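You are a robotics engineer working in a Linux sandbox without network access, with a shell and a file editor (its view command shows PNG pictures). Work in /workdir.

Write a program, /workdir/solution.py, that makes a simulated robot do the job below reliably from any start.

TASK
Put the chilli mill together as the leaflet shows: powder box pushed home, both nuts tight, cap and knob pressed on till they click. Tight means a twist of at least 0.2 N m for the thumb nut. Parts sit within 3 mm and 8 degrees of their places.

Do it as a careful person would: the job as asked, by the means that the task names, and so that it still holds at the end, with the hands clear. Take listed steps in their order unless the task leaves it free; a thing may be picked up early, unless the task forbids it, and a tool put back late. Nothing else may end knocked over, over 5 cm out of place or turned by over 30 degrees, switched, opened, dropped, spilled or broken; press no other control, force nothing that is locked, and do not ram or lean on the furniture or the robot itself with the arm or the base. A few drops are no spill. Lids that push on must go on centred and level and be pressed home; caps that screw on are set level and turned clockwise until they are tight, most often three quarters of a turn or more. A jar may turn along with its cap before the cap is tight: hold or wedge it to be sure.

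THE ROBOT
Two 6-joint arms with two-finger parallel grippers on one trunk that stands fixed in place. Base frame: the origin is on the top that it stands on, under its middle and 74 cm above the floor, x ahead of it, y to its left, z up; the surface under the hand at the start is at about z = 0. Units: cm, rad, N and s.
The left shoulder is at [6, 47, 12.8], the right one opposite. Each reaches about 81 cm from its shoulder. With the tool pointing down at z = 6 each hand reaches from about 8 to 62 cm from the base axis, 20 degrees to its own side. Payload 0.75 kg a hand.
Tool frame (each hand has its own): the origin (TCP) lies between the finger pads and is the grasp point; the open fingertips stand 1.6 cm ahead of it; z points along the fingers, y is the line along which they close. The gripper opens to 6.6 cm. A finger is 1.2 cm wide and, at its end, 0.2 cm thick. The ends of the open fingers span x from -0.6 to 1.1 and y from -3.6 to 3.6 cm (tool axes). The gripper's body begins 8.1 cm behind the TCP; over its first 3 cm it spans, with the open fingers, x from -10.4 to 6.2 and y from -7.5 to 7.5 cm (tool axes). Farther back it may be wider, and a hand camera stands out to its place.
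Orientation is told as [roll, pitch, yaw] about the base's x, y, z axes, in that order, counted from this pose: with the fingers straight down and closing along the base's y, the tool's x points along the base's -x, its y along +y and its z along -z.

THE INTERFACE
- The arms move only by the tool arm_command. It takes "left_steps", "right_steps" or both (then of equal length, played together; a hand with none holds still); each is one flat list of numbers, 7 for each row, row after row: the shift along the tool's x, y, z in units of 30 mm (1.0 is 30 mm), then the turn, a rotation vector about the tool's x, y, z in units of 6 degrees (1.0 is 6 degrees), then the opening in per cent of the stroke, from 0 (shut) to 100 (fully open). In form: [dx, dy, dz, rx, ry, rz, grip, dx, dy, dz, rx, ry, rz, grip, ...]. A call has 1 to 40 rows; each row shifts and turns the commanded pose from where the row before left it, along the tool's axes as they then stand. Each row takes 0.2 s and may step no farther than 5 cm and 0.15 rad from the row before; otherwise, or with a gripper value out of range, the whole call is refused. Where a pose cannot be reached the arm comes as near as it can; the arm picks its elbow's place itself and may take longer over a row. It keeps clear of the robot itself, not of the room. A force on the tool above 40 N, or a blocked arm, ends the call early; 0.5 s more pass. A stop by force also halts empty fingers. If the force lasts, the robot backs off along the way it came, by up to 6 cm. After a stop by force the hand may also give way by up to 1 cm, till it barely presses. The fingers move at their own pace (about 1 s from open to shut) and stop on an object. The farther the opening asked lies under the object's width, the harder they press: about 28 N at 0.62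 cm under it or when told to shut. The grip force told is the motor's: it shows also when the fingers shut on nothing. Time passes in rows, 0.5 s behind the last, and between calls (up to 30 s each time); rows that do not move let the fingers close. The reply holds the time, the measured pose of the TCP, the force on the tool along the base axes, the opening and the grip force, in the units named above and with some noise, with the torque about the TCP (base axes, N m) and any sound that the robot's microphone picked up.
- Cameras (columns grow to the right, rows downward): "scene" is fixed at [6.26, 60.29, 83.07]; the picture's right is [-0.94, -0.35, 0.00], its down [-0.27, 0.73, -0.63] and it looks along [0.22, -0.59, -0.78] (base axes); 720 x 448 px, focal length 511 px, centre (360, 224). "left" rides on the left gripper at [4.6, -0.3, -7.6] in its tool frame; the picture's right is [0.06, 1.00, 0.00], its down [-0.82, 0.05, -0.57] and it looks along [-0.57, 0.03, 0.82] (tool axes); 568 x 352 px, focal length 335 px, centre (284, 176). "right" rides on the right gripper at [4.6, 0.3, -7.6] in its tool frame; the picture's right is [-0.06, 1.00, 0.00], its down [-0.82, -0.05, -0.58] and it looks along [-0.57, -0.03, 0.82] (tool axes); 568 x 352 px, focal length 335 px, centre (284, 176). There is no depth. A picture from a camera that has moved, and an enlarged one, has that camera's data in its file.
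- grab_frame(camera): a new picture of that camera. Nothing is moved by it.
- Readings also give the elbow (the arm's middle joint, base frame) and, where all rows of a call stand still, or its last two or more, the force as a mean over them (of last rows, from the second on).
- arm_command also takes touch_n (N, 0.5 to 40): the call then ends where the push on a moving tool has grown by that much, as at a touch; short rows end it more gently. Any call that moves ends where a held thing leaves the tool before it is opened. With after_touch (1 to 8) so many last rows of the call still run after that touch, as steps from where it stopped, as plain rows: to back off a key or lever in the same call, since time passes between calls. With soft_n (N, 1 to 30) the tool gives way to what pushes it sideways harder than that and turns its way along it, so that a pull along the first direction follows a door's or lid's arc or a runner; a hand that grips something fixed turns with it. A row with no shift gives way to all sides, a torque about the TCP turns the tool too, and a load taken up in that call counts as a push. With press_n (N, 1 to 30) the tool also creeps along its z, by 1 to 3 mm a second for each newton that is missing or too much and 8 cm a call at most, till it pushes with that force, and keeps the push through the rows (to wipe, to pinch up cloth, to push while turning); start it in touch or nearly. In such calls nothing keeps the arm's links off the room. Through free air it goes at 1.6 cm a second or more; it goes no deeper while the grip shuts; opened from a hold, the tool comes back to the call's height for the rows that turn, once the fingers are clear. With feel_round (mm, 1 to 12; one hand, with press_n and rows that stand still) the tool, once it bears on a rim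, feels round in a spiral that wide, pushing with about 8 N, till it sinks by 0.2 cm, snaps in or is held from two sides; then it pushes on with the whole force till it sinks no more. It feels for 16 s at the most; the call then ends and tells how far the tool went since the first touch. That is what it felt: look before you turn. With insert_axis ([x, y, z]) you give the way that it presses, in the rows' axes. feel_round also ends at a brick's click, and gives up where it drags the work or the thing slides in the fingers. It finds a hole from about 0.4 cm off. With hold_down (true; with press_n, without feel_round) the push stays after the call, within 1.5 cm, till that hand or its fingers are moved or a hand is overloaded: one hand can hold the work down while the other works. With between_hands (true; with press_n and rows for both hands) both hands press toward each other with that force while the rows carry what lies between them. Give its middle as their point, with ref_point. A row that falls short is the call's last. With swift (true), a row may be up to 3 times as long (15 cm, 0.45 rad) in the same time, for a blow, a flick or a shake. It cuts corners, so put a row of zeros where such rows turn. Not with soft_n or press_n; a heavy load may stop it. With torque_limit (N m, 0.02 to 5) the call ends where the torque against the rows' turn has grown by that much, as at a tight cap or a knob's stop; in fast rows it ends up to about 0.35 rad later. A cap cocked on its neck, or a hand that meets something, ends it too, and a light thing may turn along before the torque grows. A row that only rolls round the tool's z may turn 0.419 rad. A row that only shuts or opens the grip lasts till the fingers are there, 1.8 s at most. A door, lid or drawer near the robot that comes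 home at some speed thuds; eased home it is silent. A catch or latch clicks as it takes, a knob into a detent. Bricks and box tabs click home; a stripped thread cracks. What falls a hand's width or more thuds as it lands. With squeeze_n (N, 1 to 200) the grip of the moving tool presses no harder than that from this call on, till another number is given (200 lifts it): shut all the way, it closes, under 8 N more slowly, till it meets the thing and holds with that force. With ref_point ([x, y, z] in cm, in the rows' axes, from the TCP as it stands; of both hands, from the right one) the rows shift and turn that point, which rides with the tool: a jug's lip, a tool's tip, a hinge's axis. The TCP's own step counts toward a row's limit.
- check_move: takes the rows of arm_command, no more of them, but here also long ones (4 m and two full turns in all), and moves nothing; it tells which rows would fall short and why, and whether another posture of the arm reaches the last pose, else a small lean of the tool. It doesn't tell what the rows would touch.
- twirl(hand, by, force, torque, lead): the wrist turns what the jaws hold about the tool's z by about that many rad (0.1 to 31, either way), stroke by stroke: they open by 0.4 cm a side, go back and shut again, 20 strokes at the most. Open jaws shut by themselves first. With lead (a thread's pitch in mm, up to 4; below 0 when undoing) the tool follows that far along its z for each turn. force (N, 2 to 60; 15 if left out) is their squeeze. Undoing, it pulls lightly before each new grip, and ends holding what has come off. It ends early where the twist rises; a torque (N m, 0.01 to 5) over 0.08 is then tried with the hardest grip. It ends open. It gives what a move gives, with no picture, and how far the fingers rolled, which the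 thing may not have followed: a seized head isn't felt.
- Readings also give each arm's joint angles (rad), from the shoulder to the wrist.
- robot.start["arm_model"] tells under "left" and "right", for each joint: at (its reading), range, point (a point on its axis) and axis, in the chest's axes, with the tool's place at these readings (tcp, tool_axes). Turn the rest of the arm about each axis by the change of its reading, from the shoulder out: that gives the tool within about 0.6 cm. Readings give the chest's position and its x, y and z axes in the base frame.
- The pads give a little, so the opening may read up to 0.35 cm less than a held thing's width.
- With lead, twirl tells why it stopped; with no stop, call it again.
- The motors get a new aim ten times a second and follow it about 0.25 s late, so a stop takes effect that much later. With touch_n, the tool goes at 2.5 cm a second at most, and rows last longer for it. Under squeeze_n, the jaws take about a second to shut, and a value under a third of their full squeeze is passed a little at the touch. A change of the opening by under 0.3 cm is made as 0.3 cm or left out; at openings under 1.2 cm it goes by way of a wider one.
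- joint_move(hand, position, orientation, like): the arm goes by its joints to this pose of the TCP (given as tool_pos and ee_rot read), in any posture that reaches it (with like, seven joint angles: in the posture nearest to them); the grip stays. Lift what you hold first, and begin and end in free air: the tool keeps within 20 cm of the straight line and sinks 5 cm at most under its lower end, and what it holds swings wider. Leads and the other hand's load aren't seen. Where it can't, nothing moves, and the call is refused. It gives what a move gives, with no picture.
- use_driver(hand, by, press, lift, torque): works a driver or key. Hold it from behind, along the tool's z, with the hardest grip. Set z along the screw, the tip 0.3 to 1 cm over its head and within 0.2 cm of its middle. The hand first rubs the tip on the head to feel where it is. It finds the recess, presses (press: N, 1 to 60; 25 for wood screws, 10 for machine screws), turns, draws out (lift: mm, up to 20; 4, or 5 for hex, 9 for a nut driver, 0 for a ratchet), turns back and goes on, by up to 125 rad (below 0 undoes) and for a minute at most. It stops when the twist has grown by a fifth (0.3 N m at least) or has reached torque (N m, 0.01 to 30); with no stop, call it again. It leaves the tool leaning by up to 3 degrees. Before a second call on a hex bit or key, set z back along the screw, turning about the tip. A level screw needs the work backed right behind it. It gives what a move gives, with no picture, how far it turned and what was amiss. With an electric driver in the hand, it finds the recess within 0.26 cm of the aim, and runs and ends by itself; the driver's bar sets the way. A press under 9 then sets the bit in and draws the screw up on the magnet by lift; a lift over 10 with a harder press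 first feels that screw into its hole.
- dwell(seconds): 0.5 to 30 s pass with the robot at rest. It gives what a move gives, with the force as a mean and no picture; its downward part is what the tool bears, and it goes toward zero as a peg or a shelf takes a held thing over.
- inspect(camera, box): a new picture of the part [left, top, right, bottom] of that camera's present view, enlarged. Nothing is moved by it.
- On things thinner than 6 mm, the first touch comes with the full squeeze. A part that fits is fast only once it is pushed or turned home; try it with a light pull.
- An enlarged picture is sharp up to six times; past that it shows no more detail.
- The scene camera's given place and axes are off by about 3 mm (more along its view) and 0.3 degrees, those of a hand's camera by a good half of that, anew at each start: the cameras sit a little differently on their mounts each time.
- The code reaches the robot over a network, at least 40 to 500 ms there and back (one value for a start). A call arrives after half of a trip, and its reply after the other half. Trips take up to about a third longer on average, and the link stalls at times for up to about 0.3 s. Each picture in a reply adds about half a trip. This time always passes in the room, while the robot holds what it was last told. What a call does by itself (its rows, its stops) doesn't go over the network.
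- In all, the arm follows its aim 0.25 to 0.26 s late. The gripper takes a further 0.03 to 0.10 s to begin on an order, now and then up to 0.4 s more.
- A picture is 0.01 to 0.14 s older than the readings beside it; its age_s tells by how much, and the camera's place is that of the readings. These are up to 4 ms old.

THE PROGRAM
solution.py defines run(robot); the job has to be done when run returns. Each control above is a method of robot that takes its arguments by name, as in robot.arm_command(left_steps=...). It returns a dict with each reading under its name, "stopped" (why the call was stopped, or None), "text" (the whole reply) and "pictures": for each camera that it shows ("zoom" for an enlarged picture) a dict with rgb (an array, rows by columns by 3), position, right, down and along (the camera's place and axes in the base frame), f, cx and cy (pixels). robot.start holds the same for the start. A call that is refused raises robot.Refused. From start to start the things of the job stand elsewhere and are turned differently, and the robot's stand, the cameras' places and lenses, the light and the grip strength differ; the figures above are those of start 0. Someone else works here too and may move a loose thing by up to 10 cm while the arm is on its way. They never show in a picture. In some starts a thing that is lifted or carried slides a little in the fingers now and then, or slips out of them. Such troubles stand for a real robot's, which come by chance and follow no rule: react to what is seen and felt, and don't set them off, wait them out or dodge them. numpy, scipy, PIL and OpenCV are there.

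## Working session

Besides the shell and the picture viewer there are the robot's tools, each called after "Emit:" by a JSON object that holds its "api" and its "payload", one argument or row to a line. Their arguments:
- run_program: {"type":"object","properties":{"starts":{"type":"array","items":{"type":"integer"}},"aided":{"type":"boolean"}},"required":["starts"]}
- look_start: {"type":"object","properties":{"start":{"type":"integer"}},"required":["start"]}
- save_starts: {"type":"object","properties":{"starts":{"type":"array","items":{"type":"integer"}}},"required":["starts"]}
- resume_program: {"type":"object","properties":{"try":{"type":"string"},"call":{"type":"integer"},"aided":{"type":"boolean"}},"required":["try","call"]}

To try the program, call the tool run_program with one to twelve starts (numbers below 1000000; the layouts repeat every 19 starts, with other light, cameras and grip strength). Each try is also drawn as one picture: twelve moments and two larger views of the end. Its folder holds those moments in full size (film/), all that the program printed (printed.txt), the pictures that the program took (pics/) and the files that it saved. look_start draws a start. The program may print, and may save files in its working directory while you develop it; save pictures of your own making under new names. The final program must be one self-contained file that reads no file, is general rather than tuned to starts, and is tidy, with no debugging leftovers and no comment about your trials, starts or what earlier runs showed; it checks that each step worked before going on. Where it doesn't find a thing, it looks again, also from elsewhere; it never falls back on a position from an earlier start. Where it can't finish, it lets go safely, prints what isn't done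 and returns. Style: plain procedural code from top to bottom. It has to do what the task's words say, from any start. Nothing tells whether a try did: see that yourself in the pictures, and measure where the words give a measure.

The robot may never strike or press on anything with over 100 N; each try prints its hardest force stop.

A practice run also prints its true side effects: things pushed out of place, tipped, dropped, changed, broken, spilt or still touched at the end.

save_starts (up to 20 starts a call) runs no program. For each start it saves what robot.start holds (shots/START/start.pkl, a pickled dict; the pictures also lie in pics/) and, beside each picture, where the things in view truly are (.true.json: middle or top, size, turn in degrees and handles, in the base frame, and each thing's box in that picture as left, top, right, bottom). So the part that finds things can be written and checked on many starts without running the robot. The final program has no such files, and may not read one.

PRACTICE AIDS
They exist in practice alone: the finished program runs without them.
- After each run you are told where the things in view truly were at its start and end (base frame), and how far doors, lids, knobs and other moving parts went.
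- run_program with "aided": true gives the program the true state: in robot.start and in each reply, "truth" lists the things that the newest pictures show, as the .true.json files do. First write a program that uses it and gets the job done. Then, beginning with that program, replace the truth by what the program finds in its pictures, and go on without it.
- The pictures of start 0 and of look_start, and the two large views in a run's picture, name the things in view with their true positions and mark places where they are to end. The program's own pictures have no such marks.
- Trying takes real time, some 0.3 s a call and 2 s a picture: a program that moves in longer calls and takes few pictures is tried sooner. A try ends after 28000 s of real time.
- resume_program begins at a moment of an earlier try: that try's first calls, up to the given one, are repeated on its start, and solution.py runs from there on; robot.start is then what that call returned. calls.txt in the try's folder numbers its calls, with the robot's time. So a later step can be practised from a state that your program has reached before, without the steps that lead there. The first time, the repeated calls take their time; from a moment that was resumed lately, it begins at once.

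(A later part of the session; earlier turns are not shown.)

View /workdir/pics/sc0.png

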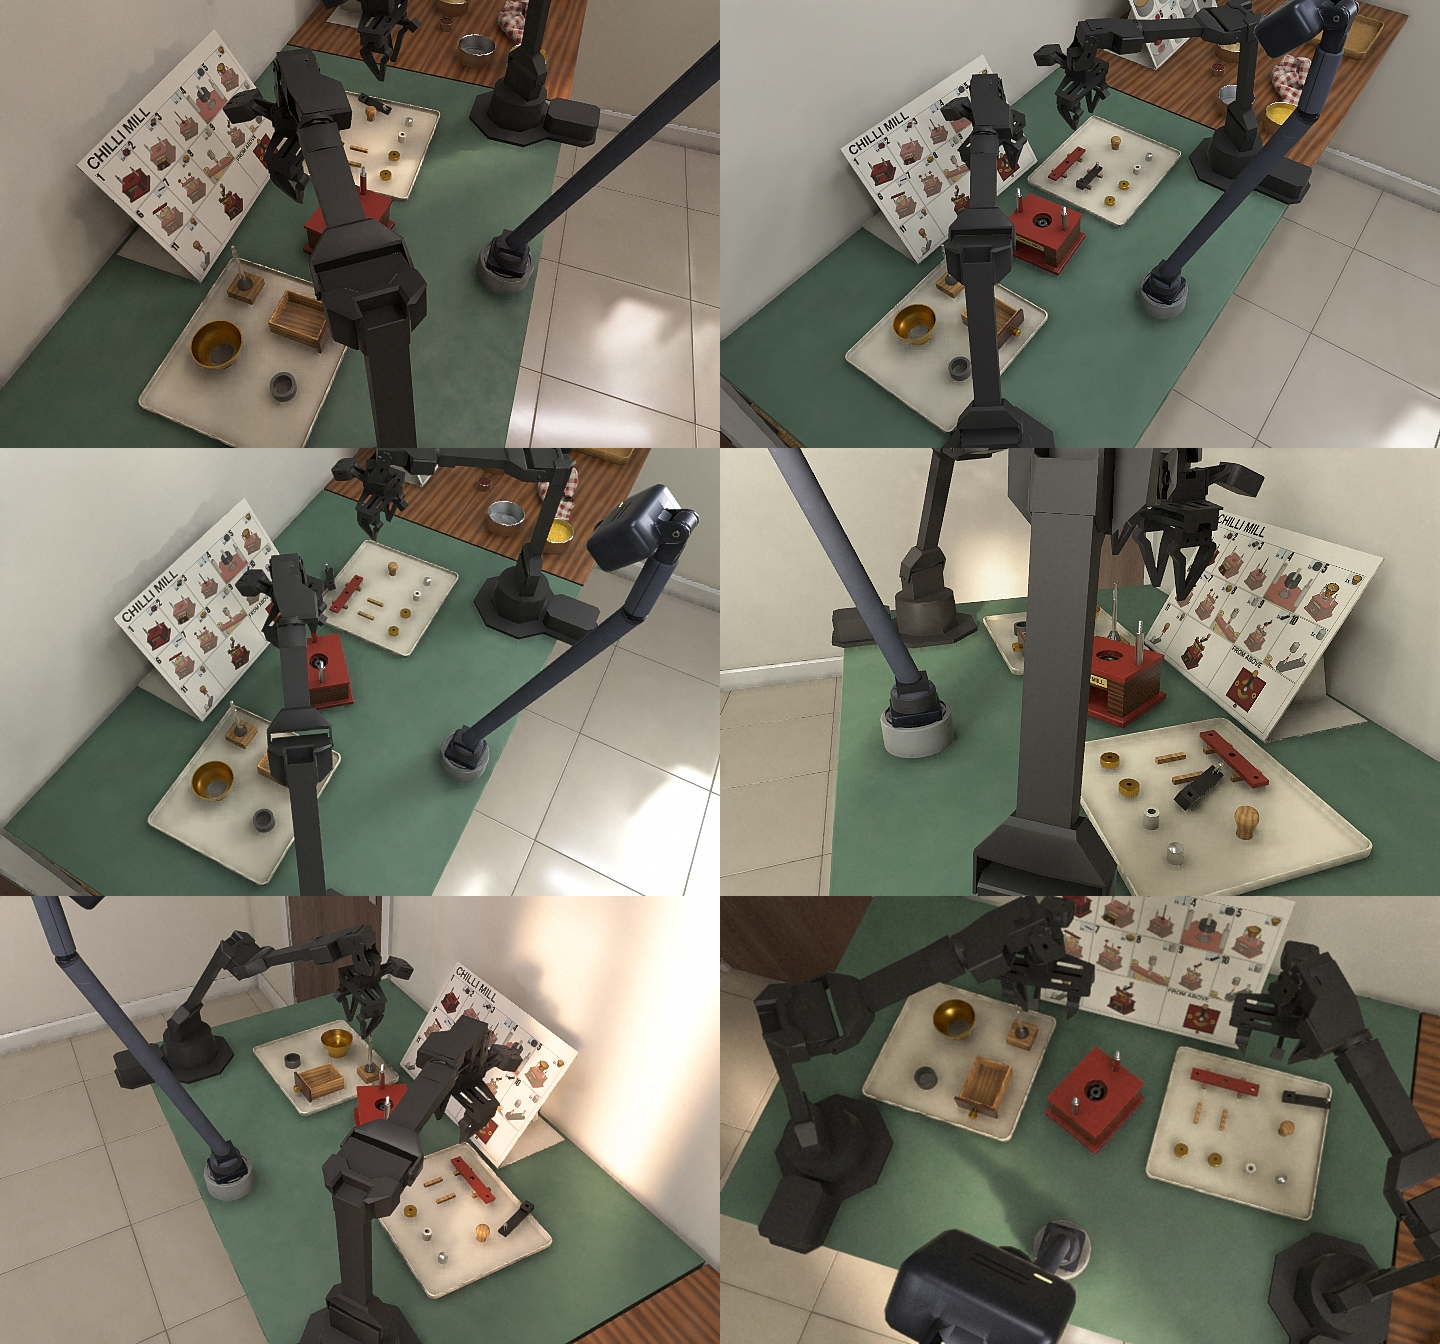

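View /workdir/pics/sc6.png

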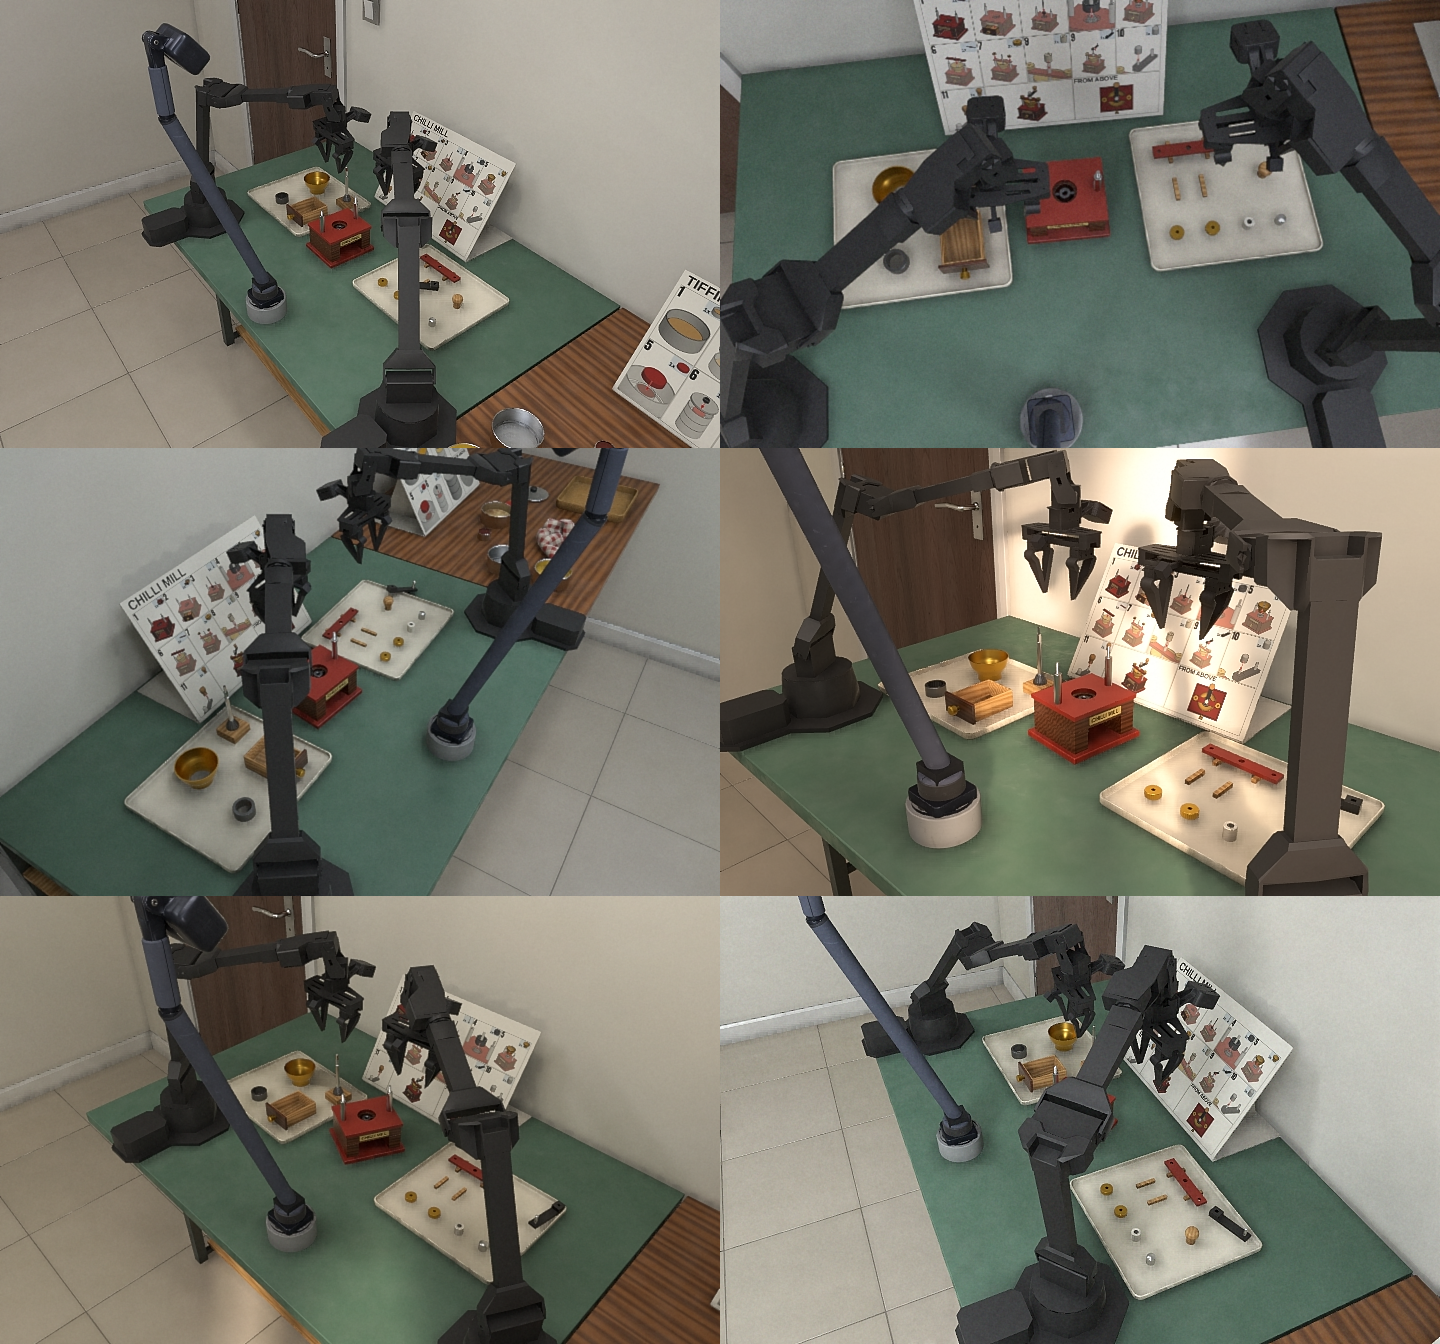

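View /workdir/pics/sc12.png

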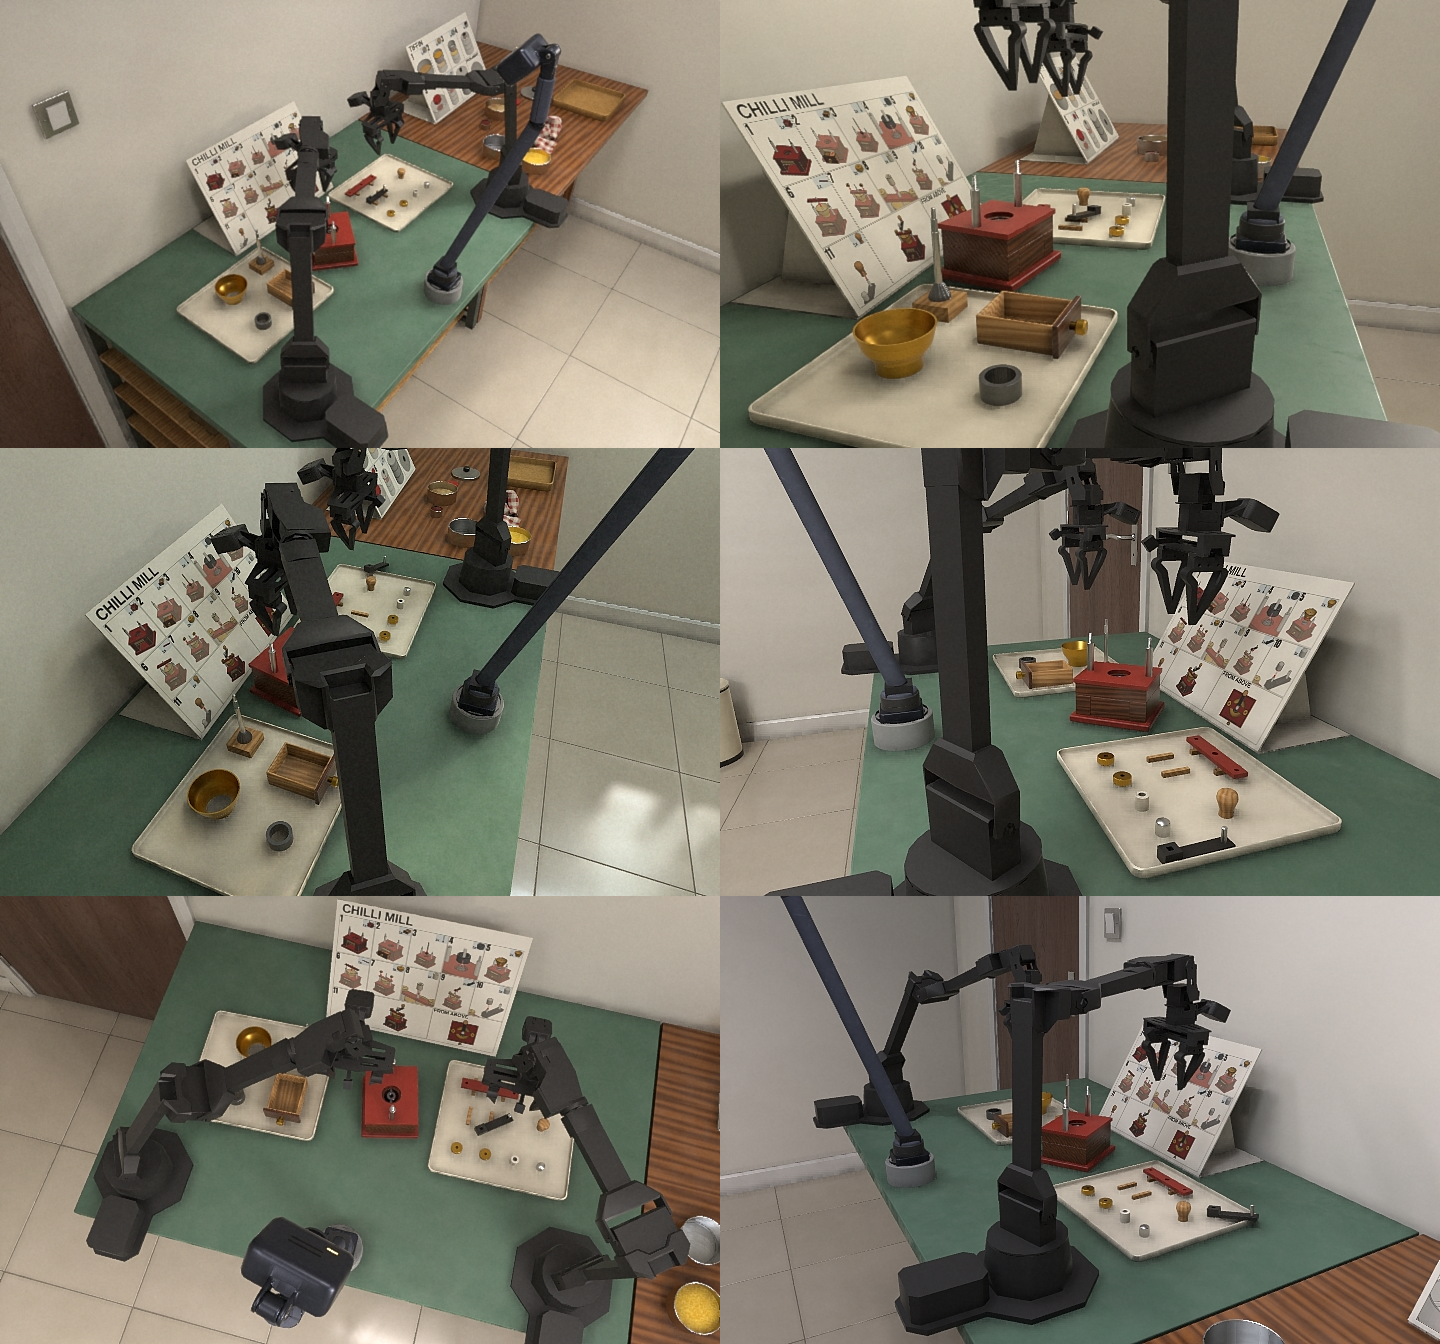

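```bash
cd /workdir; python3 -c "
import json,pickle
for s in range(19):
    th={}
    for c in ['scene','left','right']:
        d=json.load(open(f'shots/{s}/pics/000_{c}.true.json'))
        for t in d['things']:
            th[t['name']]=t
    st=pickle.load(open(f'shots/{s}/start.pkl','rb'))
    m=th['chilli mill'];k=th.get('black crank')
    print(s,'mill',m['centre'][:2],m['yaw'],'crank',k and (k['centre'],k['yaw'],k['tilt'],k['foot_top_z']),'trays',th['burr tray']['centre'][:2],th['crank tray']['centre'][:2],'leaf',th['leaflet']['centre'][:2], 'cam',st['pictures']['scene']['position'],st['pictures']['scene']['f'],st['pictures']['left']['f'], st['arm_model']['left']['point'][1], [n for n in th if n not in ('black crank','brass hopper','burr spindle','burr tray','chilli mill','crank tray','domed cap','leaflet','powder box','red bridge bar','ring burr','thumb nut','white spacer','wooden crank knob')])
"
```

```text
0 mill [30.4, 2.6] 81.0 crank ([39.5, -37.9, 2.1], 162.0, 32, [0.4, 3.8]) trays [36.2, 30.8] [36.7, -25.7] leaf [62.7, 1.3] cam [ 6.26 60.29 83.07] 510.7 335.1 [6.0, 47.0, 0.0] []
1 mill [29.8, 2.1] -174.0 crank ([32.7, -20.9, 2.6], -89.0, 0, [1.2, 3.9]) trays [30.8, 32.7] [31.8, -27.0] leaf [58.2, 1.4] cam [-28.3   71.53 109.19] 615.4 335.1 [6.0, 47.0, 0.0] []
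2 mill [36.9, -2.2] 131.0 crank ([51.7, -30.4, 2.4], -52.0, 19, [0.0, 4.9]) trays [35.7, 28.1] [36.6, -33.1] leaf [63.2, -1.3] cam [-11.6   63.13 117.65] 615.4 335.1 [6.0, 47.0, 0.0] []
3 mill [31.1, 2.4] -57.0 crank ([32.9, -25.5, 2.1], 30.0, 26, [0.4, 3.7]) trays [32.2, 32.4] [31.5, -26.0] leaf [57.5, 3.5] cam [ -1.98 -77.93  45.44] 577.9 335.1 [6.0, 47.0, 0.0] []
4 mill [36.8, -1.7] -114.0 crank ([46.7, -37.6, 2.3], -165.0, 7, [0.4, 4.2]) trays [35.5, 27.2] [36.7, -29.4] leaf [62.6, -3.0] cam [-17.01 -90.64  99.75] 615.4 335.1 [6.0, 47.0, 0.0] []
5 mill [28.2, 2.1] 156.0 crank ([40.8, -36.9, 2.3], -86.0, 7, [0.4, 4.1]) trays [30.9, 30.6] [31.5, -26.0] leaf [57.9, -1.3] cam [-11.45  -6.58 105.19] 576.5 335.1 [6.0, 47.0, 0.0] []
6 mill [29.6, 10.3] -1.0 crank ([36.4, -17.1, 2.5], 142.0, 12, [0.4, 4.5]) trays [36.2, 37.4] [36.9, -19.7] leaf [63.8, 5.3] cam [ -50.08 -106.17  105.89] 615.4 335.1 [6.0, 47.0, 0.0] []
7 mill [36.8, -6.8] -92.0 crank ([48.3, -46.5, 2.5], 1.0, 9, [0.4, 4.5]) trays [37.2, 19.8] [36.5, -36.0] leaf [63.4, -7.0] cam [ -1.64  -4.78 107.26] 615.4 335.1 [6.0, 47.0, 0.0] []
8 mill [30.7, 3.5] -98.0 crank ([34.2, -41.9, 2.6], -121.0, 17, [0.0, 5.1]) trays [32.3, 31.8] [32.0, -25.5] leaf [57.7, 2.6] cam [-28.69  82.31  98.55] 615.4 335.1 [6.0, 47.0, 0.0] []
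9 mill [31.2, 2.5] -7.0 crank ([40.8, -36.9, 1.8], 97.0, 0, [0.4, 3.1]) trays [30.8, 31.1] [31.3, -27.9] leaf [57.7, 1.6] cam [-39.28 -61.09  53.62] 614.9 335.1 [6.0, 47.0, 0.0] []
10 mill [31.2, 9.5] -27.0 crank ([40.4, -34.4, 1.8], 171.0, 0, [0.4, 3.1]) trays [30.8, 37.4] [31.5, -21.0] leaf [58.6, 8.0] cam [-49.61 -69.9   95.82] 615.4 335.1 [6.0, 47.0, 0.0] []
11 mill [26.5, -4.8] -58.0 crank ([42.6, -44.0, 1.8], -71.0, 0, [0.4, 3.1]) trays [30.9, 22.8] [31.5, -36.0] leaf [58.5, -6.1] cam [ -15.98 -101.58   99.57] 615.4 335.1 [6.0, 47.0, 0.0] []
12 mill [33.4, 5.9] 138.0 crank ([37.7, -21.6, 2.6], -92.0, 0, [1.2, 3.9]) trays [36.5, 33.0] [36.5, -27.6] leaf [62.6, 2.9] cam [-53.01 103.77 119.2 ] 615.4 335.1 [6.0, 47.0, 0.0] []
13 mill [37.4, 8.2] 79.0 crank ([31.2, -18.4, 2.4], 72.0, 8, [0.4, 4.3]) trays [31.5, 35.0] [31.4, -20.1] leaf [57.8, 7.6] cam [ 3.85 88.93 35.05] 615.4 335.1 [6.0, 47.0, 0.0] []
14 mill [37.4, 4.2] -102.0 crank ([35.0, -43.3, 2.4], -110.0, 13, [0.0, 4.7]) trays [31.7, 32.6] [31.5, -26.0] leaf [57.6, 3.2] cam [ 0.22 68.52 74.98] 490.3 335.1 [6.0, 47.0, 0.0] []
15 mill [38.7, -2.6] 141.0 crank ([30.9, -44.8, 1.8], 1.0, 0, [0.4, 3.1]) trays [36.2, 28.0] [36.5, -31.0] leaf [62.4, -4.0] cam [  2.33 -89.2   38.31] 529.8 335.1 [6.0, 47.0, 0.0] []
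16 mill [34.6, -2.8] 13.0 crank ([36.0, -26.8, 2.6], -52.0, 0, [1.2, 3.9]) trays [35.4, 28.3] [36.2, -29.6] leaf [63.0, -3.2] cam [-16.8   -9.22 134.14] 615.4 335.1 [6.0, 47.0, 0.0] []
17 mill [36.5, -6.9] -146.0 crank ([46.5, -47.8, 2.4], -54.0, 9, [0.4, 4.4]) trays [36.8, 23.4] [36.5, -35.5] leaf [62.7, -8.9] cam [ -27.12 -122.64   54.63] 615.4 335.1 [6.0, 47.0, 0.0] []
18 mill [25.5, 2.0] 158.0 crank ([40.0, -43.2, 2.8], -136.0, 0, [1.4, 4.1]) trays [31.8, 31.0] [31.6, -27.6] leaf [58.5, 0.1] cam [ -12.25 -119.68   68.32] 615.4 335.1 [6.0, 47.0, 0.0] []
```

```bash
cd /workdir; cat > solution.py <<'E'
import numpy as np
from PIL import Image
def run(robot):
    s=robot.start
    for t in s['truth']['scene']['things'] if isinstance(s['truth'],dict) and 'scene' in s['truth'] else []:
        print(t)
    print(str(s['truth'])[:1500])
    r=robot.inspect(camera='scene',box=[320,0,540,165])
    print(r['text'])
    print({k:v for k,v in r['pictures']['zoom'].items() if k!='rgb'}, r['pictures']['zoom']['rgb'].shape)
    for i,b in enumerate([[330,0,440,70],[420,10,535,85],[325,55,435,125],[415,65,530,140],[325,100,435,160]]):
        r=robot.inspect(camera='scene',box=b)
E
```

```text
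(no output)
```

Emit:
{"api": "run_program", "payload": {
  "starts": [16],
  "aided": true
}}

```text
start 16: the program ran to its end; ended at 2 s after 6 calls; force stops 0; side effects: none; picture: runs/002_start16/film.png
truly, at the start (base frame, cm): chilli mill middle [34.6, -2.8, 7.9], turned 13.0 degrees; powder box middle [29.6, 20.6, 2.4], turned -88.0 degrees; burr spindle middle [43.8, 18.6, 7.5], turned -88.0 degrees; ring burr middle [28.2, 32.5, 1.5], turned -88.0 degrees; brass hopper middle [40.8, 31.5, 2.8], turned -88.0 degrees; red bridge bar middle [44.6, -24.4, 1.6], turned -89.0 degrees; white spacer middle [28.8, -32.7, 1.4], turned -89.0 degrees; black crank middle [36.0, -26.8, 2.6], turned -52.0 degrees; thumb nut middle [28.5, -19.7, 1.1], turned -89.0 degrees; thumb nut middle [28.7, -26.2, 1.1], turned -89.0 degrees; domed cap middle [28.9, -38.7, 1.4], turned -89.0 degrees; wooden crank knob middle [38.4, -37.5, 2.2], turned -89.0 degrees; crank tray middle [36.2, -29.6, 0.7], turned -89.0 degrees; burr tray middle [35.4, 28.3, 1.2], turned -88.0 degrees; leaflet middle [63.0, -3.2, 13.3], turned -89.0 degrees
truly, at the end (base frame, cm): chilli mill middle [34.6, -2.8, 7.9], turned 13.0 degrees; powder box middle [29.6, 20.6, 2.4], turned -88.0 degrees; burr spindle middle [43.8, 18.6, 7.5], turned -88.0 degrees; ring burr middle [28.2, 32.5, 1.5], turned -88.0 degrees; brass hopper middle [40.8, 31.5, 2.8], turned -88.0 degrees; red bridge bar middle [44.6, -24.4, 1.6], turned -89.0 degrees; white spacer middle [28.8, -32.7, 1.4], turned -89.0 degrees; black crank middle [36.0, -26.8, 2.6], turned -52.0 degrees; thumb nut middle [28.5, -19.7, 1.1], turned -89.0 degrees; thumb nut middle [28.7, -26.2, 1.1], turned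 -89.0 degrees; domed cap middle [28.9, -38.7, 1.4], turned -89.0 degrees; wooden crank knob middle [38.4, -37.5, 2.2], turned -89.0 degrees; crank tray middle [36.2, -29.6, 0.7], turned -89.0 degrees; burr tray middle [35.4, 28.3, 1.2], turned -88.0 degrees; leaflet middle [63.0, -3.2, 13.3], turned -89.0 degrees
[{'name': 'chilli mill', 'centre': [34.6, -2.8, 7.9], 'size': [15.0, 13.0, 15.7], 'yaw': 13.0, 'tilt': 0, 'foot_top_z': [0.0, 15.7]}, {'name': 'powder box', 'centre': [29.6, 20.6, 2.4], 'size': [8.4, 12.0, 4.0], 'yaw': -88.0, 'tilt': 0, 'foot_top_z': [0.4, 4.4]}, {'name': 'burr spindle', 'centre': [43.8, 18.6, 7.5], 'size': [2.9, 2.9, 13.4], 'yaw': -88.0, 'tilt': 0, 'foot_top_z': [0.8, 14.2]}, {'name': 'ring burr', 'centre': [28.2, 32.5, 1.5], 'size': [4.2, 4.2, 2.1], 'yaw': -88.0, 'tilt': 0, 'foot_top_z': [0.4, 2.5]}, {'name': 'brass hopper', 'centre': [40.8, 31.5, 2.8], 'size': [8.5, 8.5, 4.8], 'yaw': -88.0, 'tilt': 0, 'foot_top_z': [0.4, 5.2]}, {'name': 'red bridge bar', 'centre': [44.6, -24.4, 1.6], 'size': [13.4, 2.4, 0.7], 'yaw': -89.0, 'tilt': 0, 'foot_top_z': [1.2, 1.9]}, {'name': 'white spacer', 'centre': [28.8, -32.7, 1.4], 'size': [1.9, 1.9, 2.0], 'yaw': -89.0, 'tilt': 0, 'foot_top_z': [0.4, 2.4]}, {'name': 'black crank', 'centre': [36.0, -26.8, 2.6], 'size': [9.1, 2.0, 2.7], 'yaw': -52.0, 'tilt': 0, 'foot_top_z': [1.2, 3.9]}, {'name': 'thumb nut', 'centre': [28.5, -19.7, 1.1], 'size': [2.6, 2.6, 1.4], 'yaw': -89.0, 'tilt': 0, 'foot_top_z': [0.4, 1.8]}, {'name': 'thumb nut', 'centre': [28.7, -26.2, 1.1], 'size': [2.6, 2.6, 1.4], 'yaw': -89.0, 'tilt': 0, 'foot_top_z': [0.4, 1.8]}, {'name': 'domed cap', 'centre': [28.9, -38.7, 1.4], 'size': [1.8, 1.8, 2.0], 'yaw': -89.0, 'tilt': 0, 'foot_top_z': [0.4, 2.4]}, {'name': 'wooden crank knob', 'centre': [38.4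, -37.5, 2.2],
2.72 times; it has an f, cx and cy of its own
{'position': array([-16.8 ,  -9.22, 134.14]), 'right': array([ 0.2533, -0.9674,  0.    ]), 'down': array([-0.9082, -0.2378, -0.3443]), 'along': array([ 0.3331,  0.0872, -0.9389]), 'f': 1671.0, 'cx': 169.9, 'cy': 608.2, 'age_s': 0.092} (448, 720, 3)
```

```bash
cd /workdir; ls -R runs/002_start16; cat runs/002_start16/calls.txt
```

```text
runs/002_start16:
calls.txt
film
film.png
pics
printed.txt
solution.py

runs/002_start16/film:
00_0s.png
01_0s.png
02_0s.png
03_0s.png
04_0s.png
05_0s.png
06_2s.png
07_2s.png
08_2s.png
09_2s.png
10_2s.png
11_2s.png

runs/002_start16/pics:
000_left.json
000_left.png
000_right.json
000_right.png
000_scene.json
000_scene.png
001_zoom.json
001_zoom.png
002_zoom.json
002_zoom.png
003_zoom.json
003_zoom.png
004_zoom.json
004_zoom.png
005_zoom.json
005_zoom.png
006_zoom.json
006_zoom.png
1 0.2 s inspect
2 0.6 s inspect
3 0.9 s inspect
4 1.2 s inspect
5 1.6 s inspect
6 1.9 s inspect
```

View /workdir/runs/002_start16/pics/001_zoom.png

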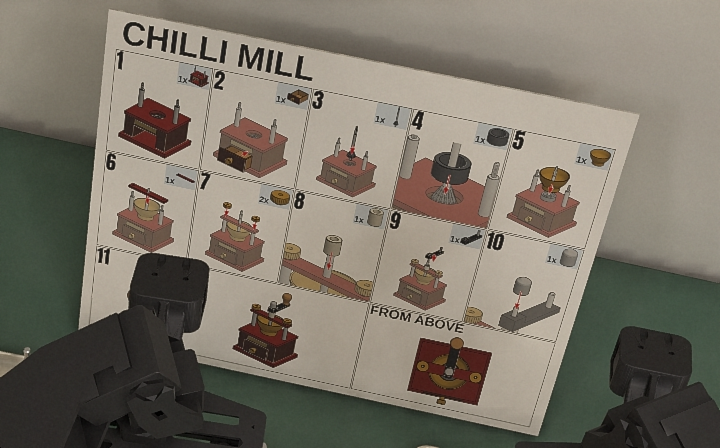

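```bash
cd /workdir; python3 -c "
import cv2,numpy as np
g=[cv2.imread(f'runs/002_start16/pics/00{i}_zoom.png') for i in range(2,6)]
cv2.imwrite('pics/a.png',np.vstack([np.hstack(g[0:2]),np.hstack(g[2:4])]))"
```

```text
(no output)
```

View /workdir/pics/a.png

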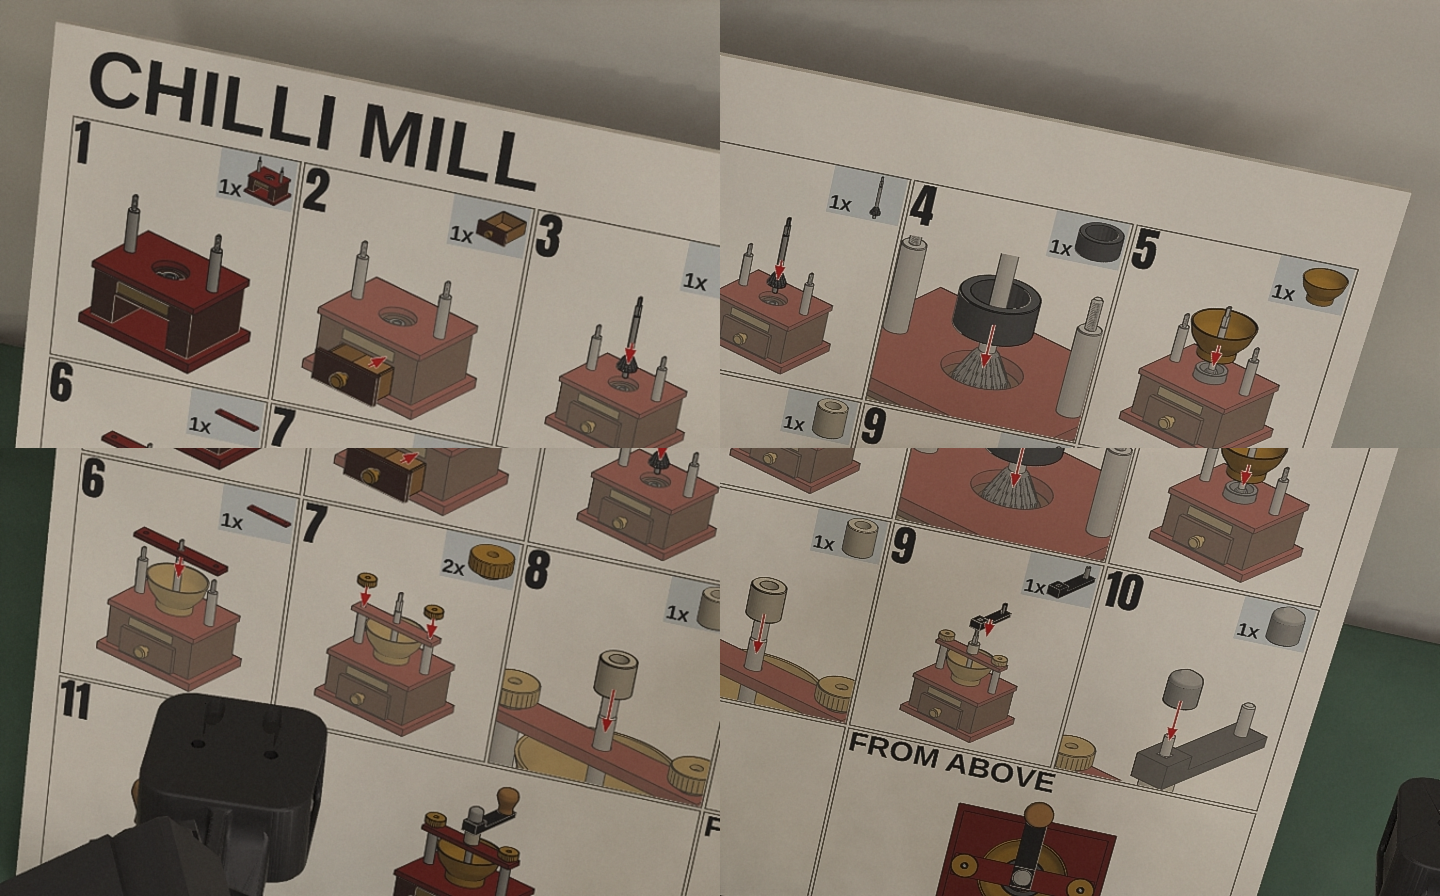

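```bash
mkdir -p /workdir/dev; cd /workdir; cat > dev/basic.py <<'E'
import time, pickle
import numpy as np
from scipy.spatial.transform import Rotation as Rot
DOWN=np.diag([-1.0,1.0,-1.0])
def rpy(r): return Rot.from_euler('xyz',r).as_matrix()@DOWN
def pose(r,h): return np.array(r[h+'_tool_pos']),rpy(r[h+'_ee_rot'])
def rows(p0,R0,p1,R1,grip,step=2.5,ang=0.14):
    rv=Rot.from_matrix(R0.T@R1).as_rotvec()
    n=int(max(1,np.ceil(np.linalg.norm(p1-p0)/step),np.ceil(np.linalg.norm(rv)/ang)))
    out=[];R=R0
    for i in range(n):
        out+=list(R.T@(p1-p0)/n/3)+list(np.degrees(rv)/n/6)+[grip]
        R=R@Rot.from_rotvec(rv/n).as_matrix()
    return [float(v) for v in out]
E
cat dev/basic.py > solution.py; cat >> solution.py <<'E'
def run(robot):
    r=robot.start
    def show(r,h):
        print(round(r['clock'],2),r[h+'_tool_pos'],r[h+'_ee_rot'],r[h+'_force'],r[h+'_moment'],r[h+'_width'],r['stopped'],list(r['pictures']))
    t=time.time()
    r=robot.arm_command(left_steps=[0,0,0,0,0,0,100]); print(r['text']); print(r.keys()); print('real',time.time()-t)
    for i in range(3):
        t=time.time();r=robot.arm_command(left_steps=[0,0,0,0,0,0,100]); show(r,'left');print('real',time.time()-t)
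    for i in range(4):
        r=robot.arm_command(left_steps=[0.1/3,0,0,0,0,0,100]); show(r,'left')
    for i in range(4):
        r=robot.arm_command(left_steps=[0,0,-0.2/3,0,0,0,100]); show(r,'left')
    for i in range(4):
        r=robot.arm_command(left_steps=[0,0.2/3,0,0,0,0,100]); show(r,'left')
    p,R=pose(r,'left')
    r=robot.arm_command(left_steps=rows(p,R,np.array([30,25,22.]),DOWN,100)); show(r,'left')
    t=time.time();r=robot.dwell(seconds=1); show(r,'left');print('real',time.time()-t)
    t=time.time();r=robot.grab_frame(camera='left'); print(r['text']); print(r.keys());print('real',time.time()-t)
    t=time.time();r=robot.inspect(camera='left',box=[142,88,426,264]); print(r['text']); print(r.keys(),r['pictures']['zoom']['rgb'].shape);print('real',time.time()-t)
    t=time.time();r=robot.joint_move(hand='left',position=[25,35,20],orientation=[0,0,0]); show(r,'left');print(r['text']);print('real',time.time()-t)
    r=robot.check_move(left_steps=[0,0,30,0,0,0,100]); print(r['text'],r.keys())
    print([a for a in dir(robot) if not a.startswith('_')])
E
```

```text
(no output)
```

Emit:
{"api": "run_program", "payload": {
  "starts": [7]
}}

```text
start 7: the program ran to its end; ended at 18 s after 22 calls; force stops 0; side effects: none; picture: runs/003_start7/film.png
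truly, at the start (base frame, cm): chilli mill middle [36.8, -6.8, 7.9], turned -92.0 degrees; powder box middle [31.2, 12.2, 2.4], turned -90.0 degrees; burr spindle middle [45.3, 9.9, 7.5], turned -90.0 degrees; ring burr middle [30.2, 24.2, 1.5], turned -90.0 degrees; brass hopper middle [42.7, 22.8, 2.8], turned -90.0 degrees; red bridge bar middle [45.0, -31.0, 1.6], turned -90.0 degrees; white spacer middle [29.0, -39.0, 1.4], turned -90.0 degrees; black crank middle [48.3, -46.5, 2.5], turned 1.0 degrees; thumb nut middle [29.0, -26.0, 1.1], turned -90.0 degrees; thumb nut middle [29.0, -32.5, 1.1], turned -90.0 degrees; domed cap middle [29.0, -45.0, 1.4], turned -90.0 degrees; wooden crank knob middle [38.5, -44.0, 2.2], turned -90.0 degrees; burr tray middle [37.2, 19.8, 1.2], turned -90.0 degrees; crank tray middle [36.5, -36.0, 0.7], turned -90.0 degrees; leaflet middle [63.4, -7.0, 13.3], turned -92.0 degrees
truly, at the end (base frame, cm): chilli mill middle [36.8, -6.8, 7.9], turned -92.0 degrees; powder box middle [31.2, 12.2, 2.4], turned -90.0 degrees; burr spindle middle [45.3, 9.9, 7.5], turned -90.0 degrees; ring burr middle [30.2, 24.2, 1.5], turned -90.0 degrees; brass hopper middle [42.7, 22.8, 2.8], turned -90.0 degrees; red bridge bar middle [45.0, -31.0, 1.6], turned -90.0 degrees; white spacer middle [29.0, -39.0, 1.4], turned -90.0 degrees; black crank middle [48.3, -46.5, 2.5], turned 1.0 degrees; thumb nut middle [29.0, -26.0, 1.1], turned -90.0 degrees; thumb nut middle [29.0, -32.5, 1.1], turned -90.0 degrees; domed cap middle [29.0, -45.0, 1.4], turned -90.0 degrees; wooden crank knob middle [38.5, -44.0, 2.2], turned -90.0 degrees; burr tray middle [37.2, 19.8, 1.2], turned -90.0 degrees; crank tray middle [36.5, -36.0, 0.7], turned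 -90.0 degrees
.9] [0.11, 0.16, -0.03] 6.6 None []
5.5 [28.84, 3.23, 24.83] [0.021, 0.007, -0.002] [4.1, -6.0, 3.8] [0.08, 0.03, -0.02] 6.6 None []
6.5 [28.74, 3.18, 24.58] [0.024, 0.009, 0.0] [3.5, -5.4, 1.3] [0.08, 0.04, 0.03] 6.6 None []
7.3 [28.69, 3.23, 24.96] [0.021, 0.007, 0.0] [-3.1, 7.0, -7.5] [-0.23, -0.12, 0.0] 6.6 None []
8.1 [28.63, 3.27, 25.31] [0.017, 0.005, 0.0] [-3.4, 8.5, -6.8] [-0.2, -0.09, 0.0] 6.6 None []
8.9 [28.59, 3.31, 25.7] [0.012, 0.004, 0.0] [-4.9, 9.4, -6.5] [-0.2, -0.1, -0.03] 6.6 None []
9.7 [28.56, 3.38, 26.01] [0.01, 0.002, 0.0] [-5.5, 10.7, -7.2] [-0.17, -0.13, 0.01] 6.6 None []
10.5 [28.53, 3.44, 25.86] [0.016, 0.005, 0.0] [5.1, -8.5, 5.5] [0.2, 0.14, -0.02] 6.6 None []
11.3 [28.53, 3.43, 25.35] [0.024, 0.009, 0.0] [5.8, -13.1, 6.8] [0.22, 0.09, 0.0] 6.6 None []
12.1 [28.51, 3.47, 24.7] [0.037, 0.016, 0.0] [8.3, -16.7, 7.9] [0.2, 0.09, -0.01] 6.6 None []
12.8 [28.47, 3.63, 24.71] [0.037, 0.016, 0.0] [7.3, -15.5, 7.4] [0.2, 0.1, 0.04] 6.6 None []
15.2 [30.08, 25.18, 22.22] [-0.019, 0.004, -0.002] [6.1, -5.3, 3.8] [0.17, 0.09, 0.0] 6.6 None []
16.8 [30.05, 25.27, 22.18] [-0.023, 0.0, 0.0] [5.1, -6.1, 2.6] [0.17, 0.2, 0.02] 6.6 None []
real 2.1885695457458496
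taken
dict_keys(['stopped', 'text', 'taken', 'pictures'])
real 1.1336472034454346
2.00 times; it has an f, cx and cy of its own
dict_keys(['stopped', 'text', '2.00 times; it has an f, cx and cy of its own', 'pictures']) (352, 568, 3)
real 0.6931283473968506
18.2 [25.07, 34.76, 19.56] [0.011, 0.023, 0.004] [4.9, -4.4, 2.6] [0.07, 0.23, 0.05] 6.6 None []
clock: 18.2
left_tool_pos: [25.07, 34.76, 19.56]
left_ee_rot: [0.011, 0.023, 0.004]
left_force: [4.9, -4.4, 2.6]
left_moment: [0.07, 0.23, 0.05]
left_width: 6.6
left_finger_force: 0.1
left_joint angles: [0.567, -0.415, 0.0, 2.091, 0.005, 1.492, 0.569]
left_elbow: [0.41, 50.6, 42.71]
right_tool_pos: [28.6, -30.5, 34.72]
right_ee_rot: [-0.004, 0.009, 0.002]
right_force: [-0.4, -0.2, -0.2]
right_moment: [0.02, -0.05, -0.02]
right_width: 6.6
right_finger_force: 0.1
right_joint angles: [0.628, -0.183, 0.0, 1.367, 0.003, 1.967, 0.628]
right_elbow: [6.3, -46.81, 43.4]
chest position: [0.01, 0.0, 12.81]
chest axes: [[1.0, 0.0, 0.0], [0.0, 1.0, 0.0], [0.0, 0.0, 1.0]]
real 2.3768997192382812
left hand would fall short: row 1 (row 1: joint 2 at its end (1 is at the shoulder); short by 38.7 cm and 0.0 rad; no clear posture reaches the last pose from here) dict_keys(['stopped', 'text', 'left hand would fall short', 'pictures'])
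['Refused', 'start']
```

```bash
cd /workdir; head -32 runs/003_start7/printed.txt; ls runs/003_start7/pics; cat shots/7/pics/000_left.json; python3 -c "
import pickle
print(pickle.load(open('shots/7/start.pkl','rb'))['text'][:200])"
```

```text
clock: 0.8
left_tool_pos: [28.92, 3.23, 25.17]
left_ee_rot: [0.012, 0.004, 0.0]
left_force: [-2.2, 5.9, -4.0]
left_mean force: [-2.07, 4.1, -2.52]
left_moment: [-0.15, -0.01, -0.03]
left_width: 6.6
left_finger_force: 0.0
left_joint angles: [1.089, 0.592, 0.0, 0.613, -0.002, 1.95, 1.087]
left_elbow: [15.99, 27.79, 34.4]
right_tool_pos: [28.61, -30.5, 34.69]
right_ee_rot: [-0.004, 0.009, 0.002]
right_force: [-0.1, -0.1, -1.2]
right_mean force: [-0.79, -0.68, -1.39]
right_moment: [0.08, -0.11, -0.02]
right_width: 6.6
right_finger_force: 0.1
right_joint angles: [0.628, -0.183, 0.0, 1.368, 0.003, 1.965, 0.628]
right_elbow: [6.3, -46.81, 43.4]
left joints allow a turn about the tool's z of: [4.014, -1.92]
chest position: [0.01, 0.0, 12.81]
chest axes: [[1.0, 0.0, 0.0], [0.0, 1.0, 0.0], [0.0, 0.0, 1.0]]
dict_keys(['stopped', 'text', 'clock', 'left_tool_pos', 'left_ee_rot', 'left_force', 'left_mean force', 'left_moment', 'left_width', 'left_finger_force', 'left_joint angles', 'left_elbow', 'right_tool_pos', 'right_ee_rot', 'right_force', 'right_mean force', 'right_moment', 'right_width', 'right_finger_force', 'right_joint angles', 'right_elbow', "left joints allow a turn about the tool's z of", 'chest position', 'chest axes', 'pictures'])
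real 1.1566433906555176
1.6 [28.92, 3.23, 25.18] [0.012, 0.004, 0.0] [-1.1, 4.1, -3.4] [-0.17, 0.01, -0.03] 6.6 None []
real 1.112027883529663
2.4 [28.92, 3.22, 25.19] [0.012, 0.004, 0.0] [-2.3, 4.5, -2.9] [-0.12, -0.03, 0.0] 6.6 None []
real 1.2018046379089355
3.2 [28.91, 3.22, 25.19] [0.012, 0.002, 0.0] [-2.1, 4.6, -1.8] [-0.12, 0.02, -0.01] 6.6 None []
real 1.1602203845977783
4.0 [28.9, 3.25, 25.06] [0.016, 0.005, 0.0] [4.8, -9.3, 5.6] [0.15, 0.13, -0.03] 6.6 None []
4.8 [28.89, 3.25, 25.05] [0.018, 0.005, 0.0] [3.7, -7.3, 3.9] [0.11, 0.16, -0.03] 6.6 None []
000_left.json
000_left.png
000_right.json
000_right.png
000_scene.json
000_scene.png
022_left.json
022_left.png
023_zoom.json
023_zoom.png
{"position": [24.24, 2.85, 32.8], "right": [-0.0586, 0.9983, 0.0111], "down": [0.8194, 0.0418, 0.5717], "along": [0.5701, 0.0427, -0.8204], "f": 335.1, "cx": 284.0, "cy": 176.0, "age_s": 0.05}clock: 0.0
left_tool_pos: [28.88, 3.22, 25.17]
left_ee_rot: [0.012, 0.005, 0.0]
left_force: [-0.2, -0.4, -0.2]
left_moment: [-0.02, -0.01, 0.03]
left_width: 6.6
left_finger_force: 0.1
left_joint angle
```

View /workdir/runs/003_start7/film.png

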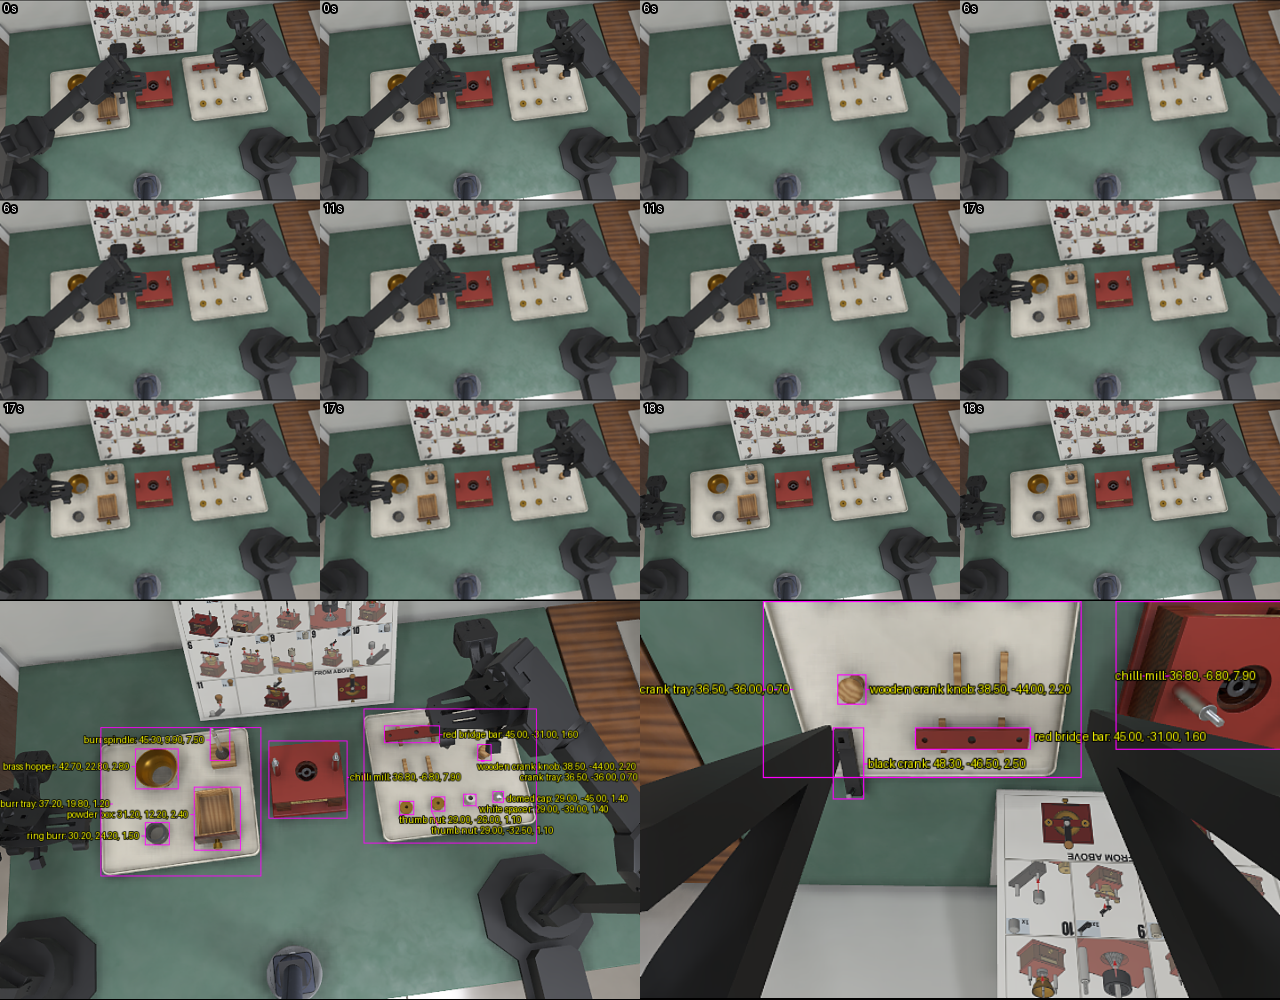

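```bash
cd /workdir; cat >> dev/basic.py <<'E'
def project(pic,P):
    d=np.atleast_2d(P)-pic['position']
    z=d@pic['along']
    return np.stack([pic['cx']+pic['f']*(d@pic['right'])/z,pic['cy']+pic['f']*(d@pic['down'])/z],-1)
def to_rpy(R): return [float(v) for v in Rot.from_matrix(R@DOWN).as_euler('xyz')]
E
cat dev/basic.py > solution.py; cat >> solution.py <<'E'
def run(robot):
    r=robot.start
    sc=r['pictures']['scene']
    T={t['name']:t for t in r['truth']}
    robot.joint_move(hand='left',position=[25,50,35],orientation=[0,0,0])
    robot.joint_move(hand='right',position=[25,-50,35],orientation=[0,0,0])
    for n in ['chilli mill','powder box','burr spindle','ring burr','brass hopper','red bridge bar','black crank','thumb nut','domed cap']:
        if n not in T: continue
        c=project(sc,np.array(T[n]['centre']))[0]
        d=np.linalg.norm(np.array(T[n]['centre'])-sc['position'])
        h=max(37.4,0.62*max(T[n]['size'])*sc['f']/d); w=h*720/448
        b=[c[0]-w,c[1]-h,c[0]+w,c[1]+h]
        try:
            z=robot.inspect(camera='scene',box=[float(v) for v in b]); print(n,b,z['text'])
        except robot.Refused as e: print(n,e)
E
```

```text
(no output)
```

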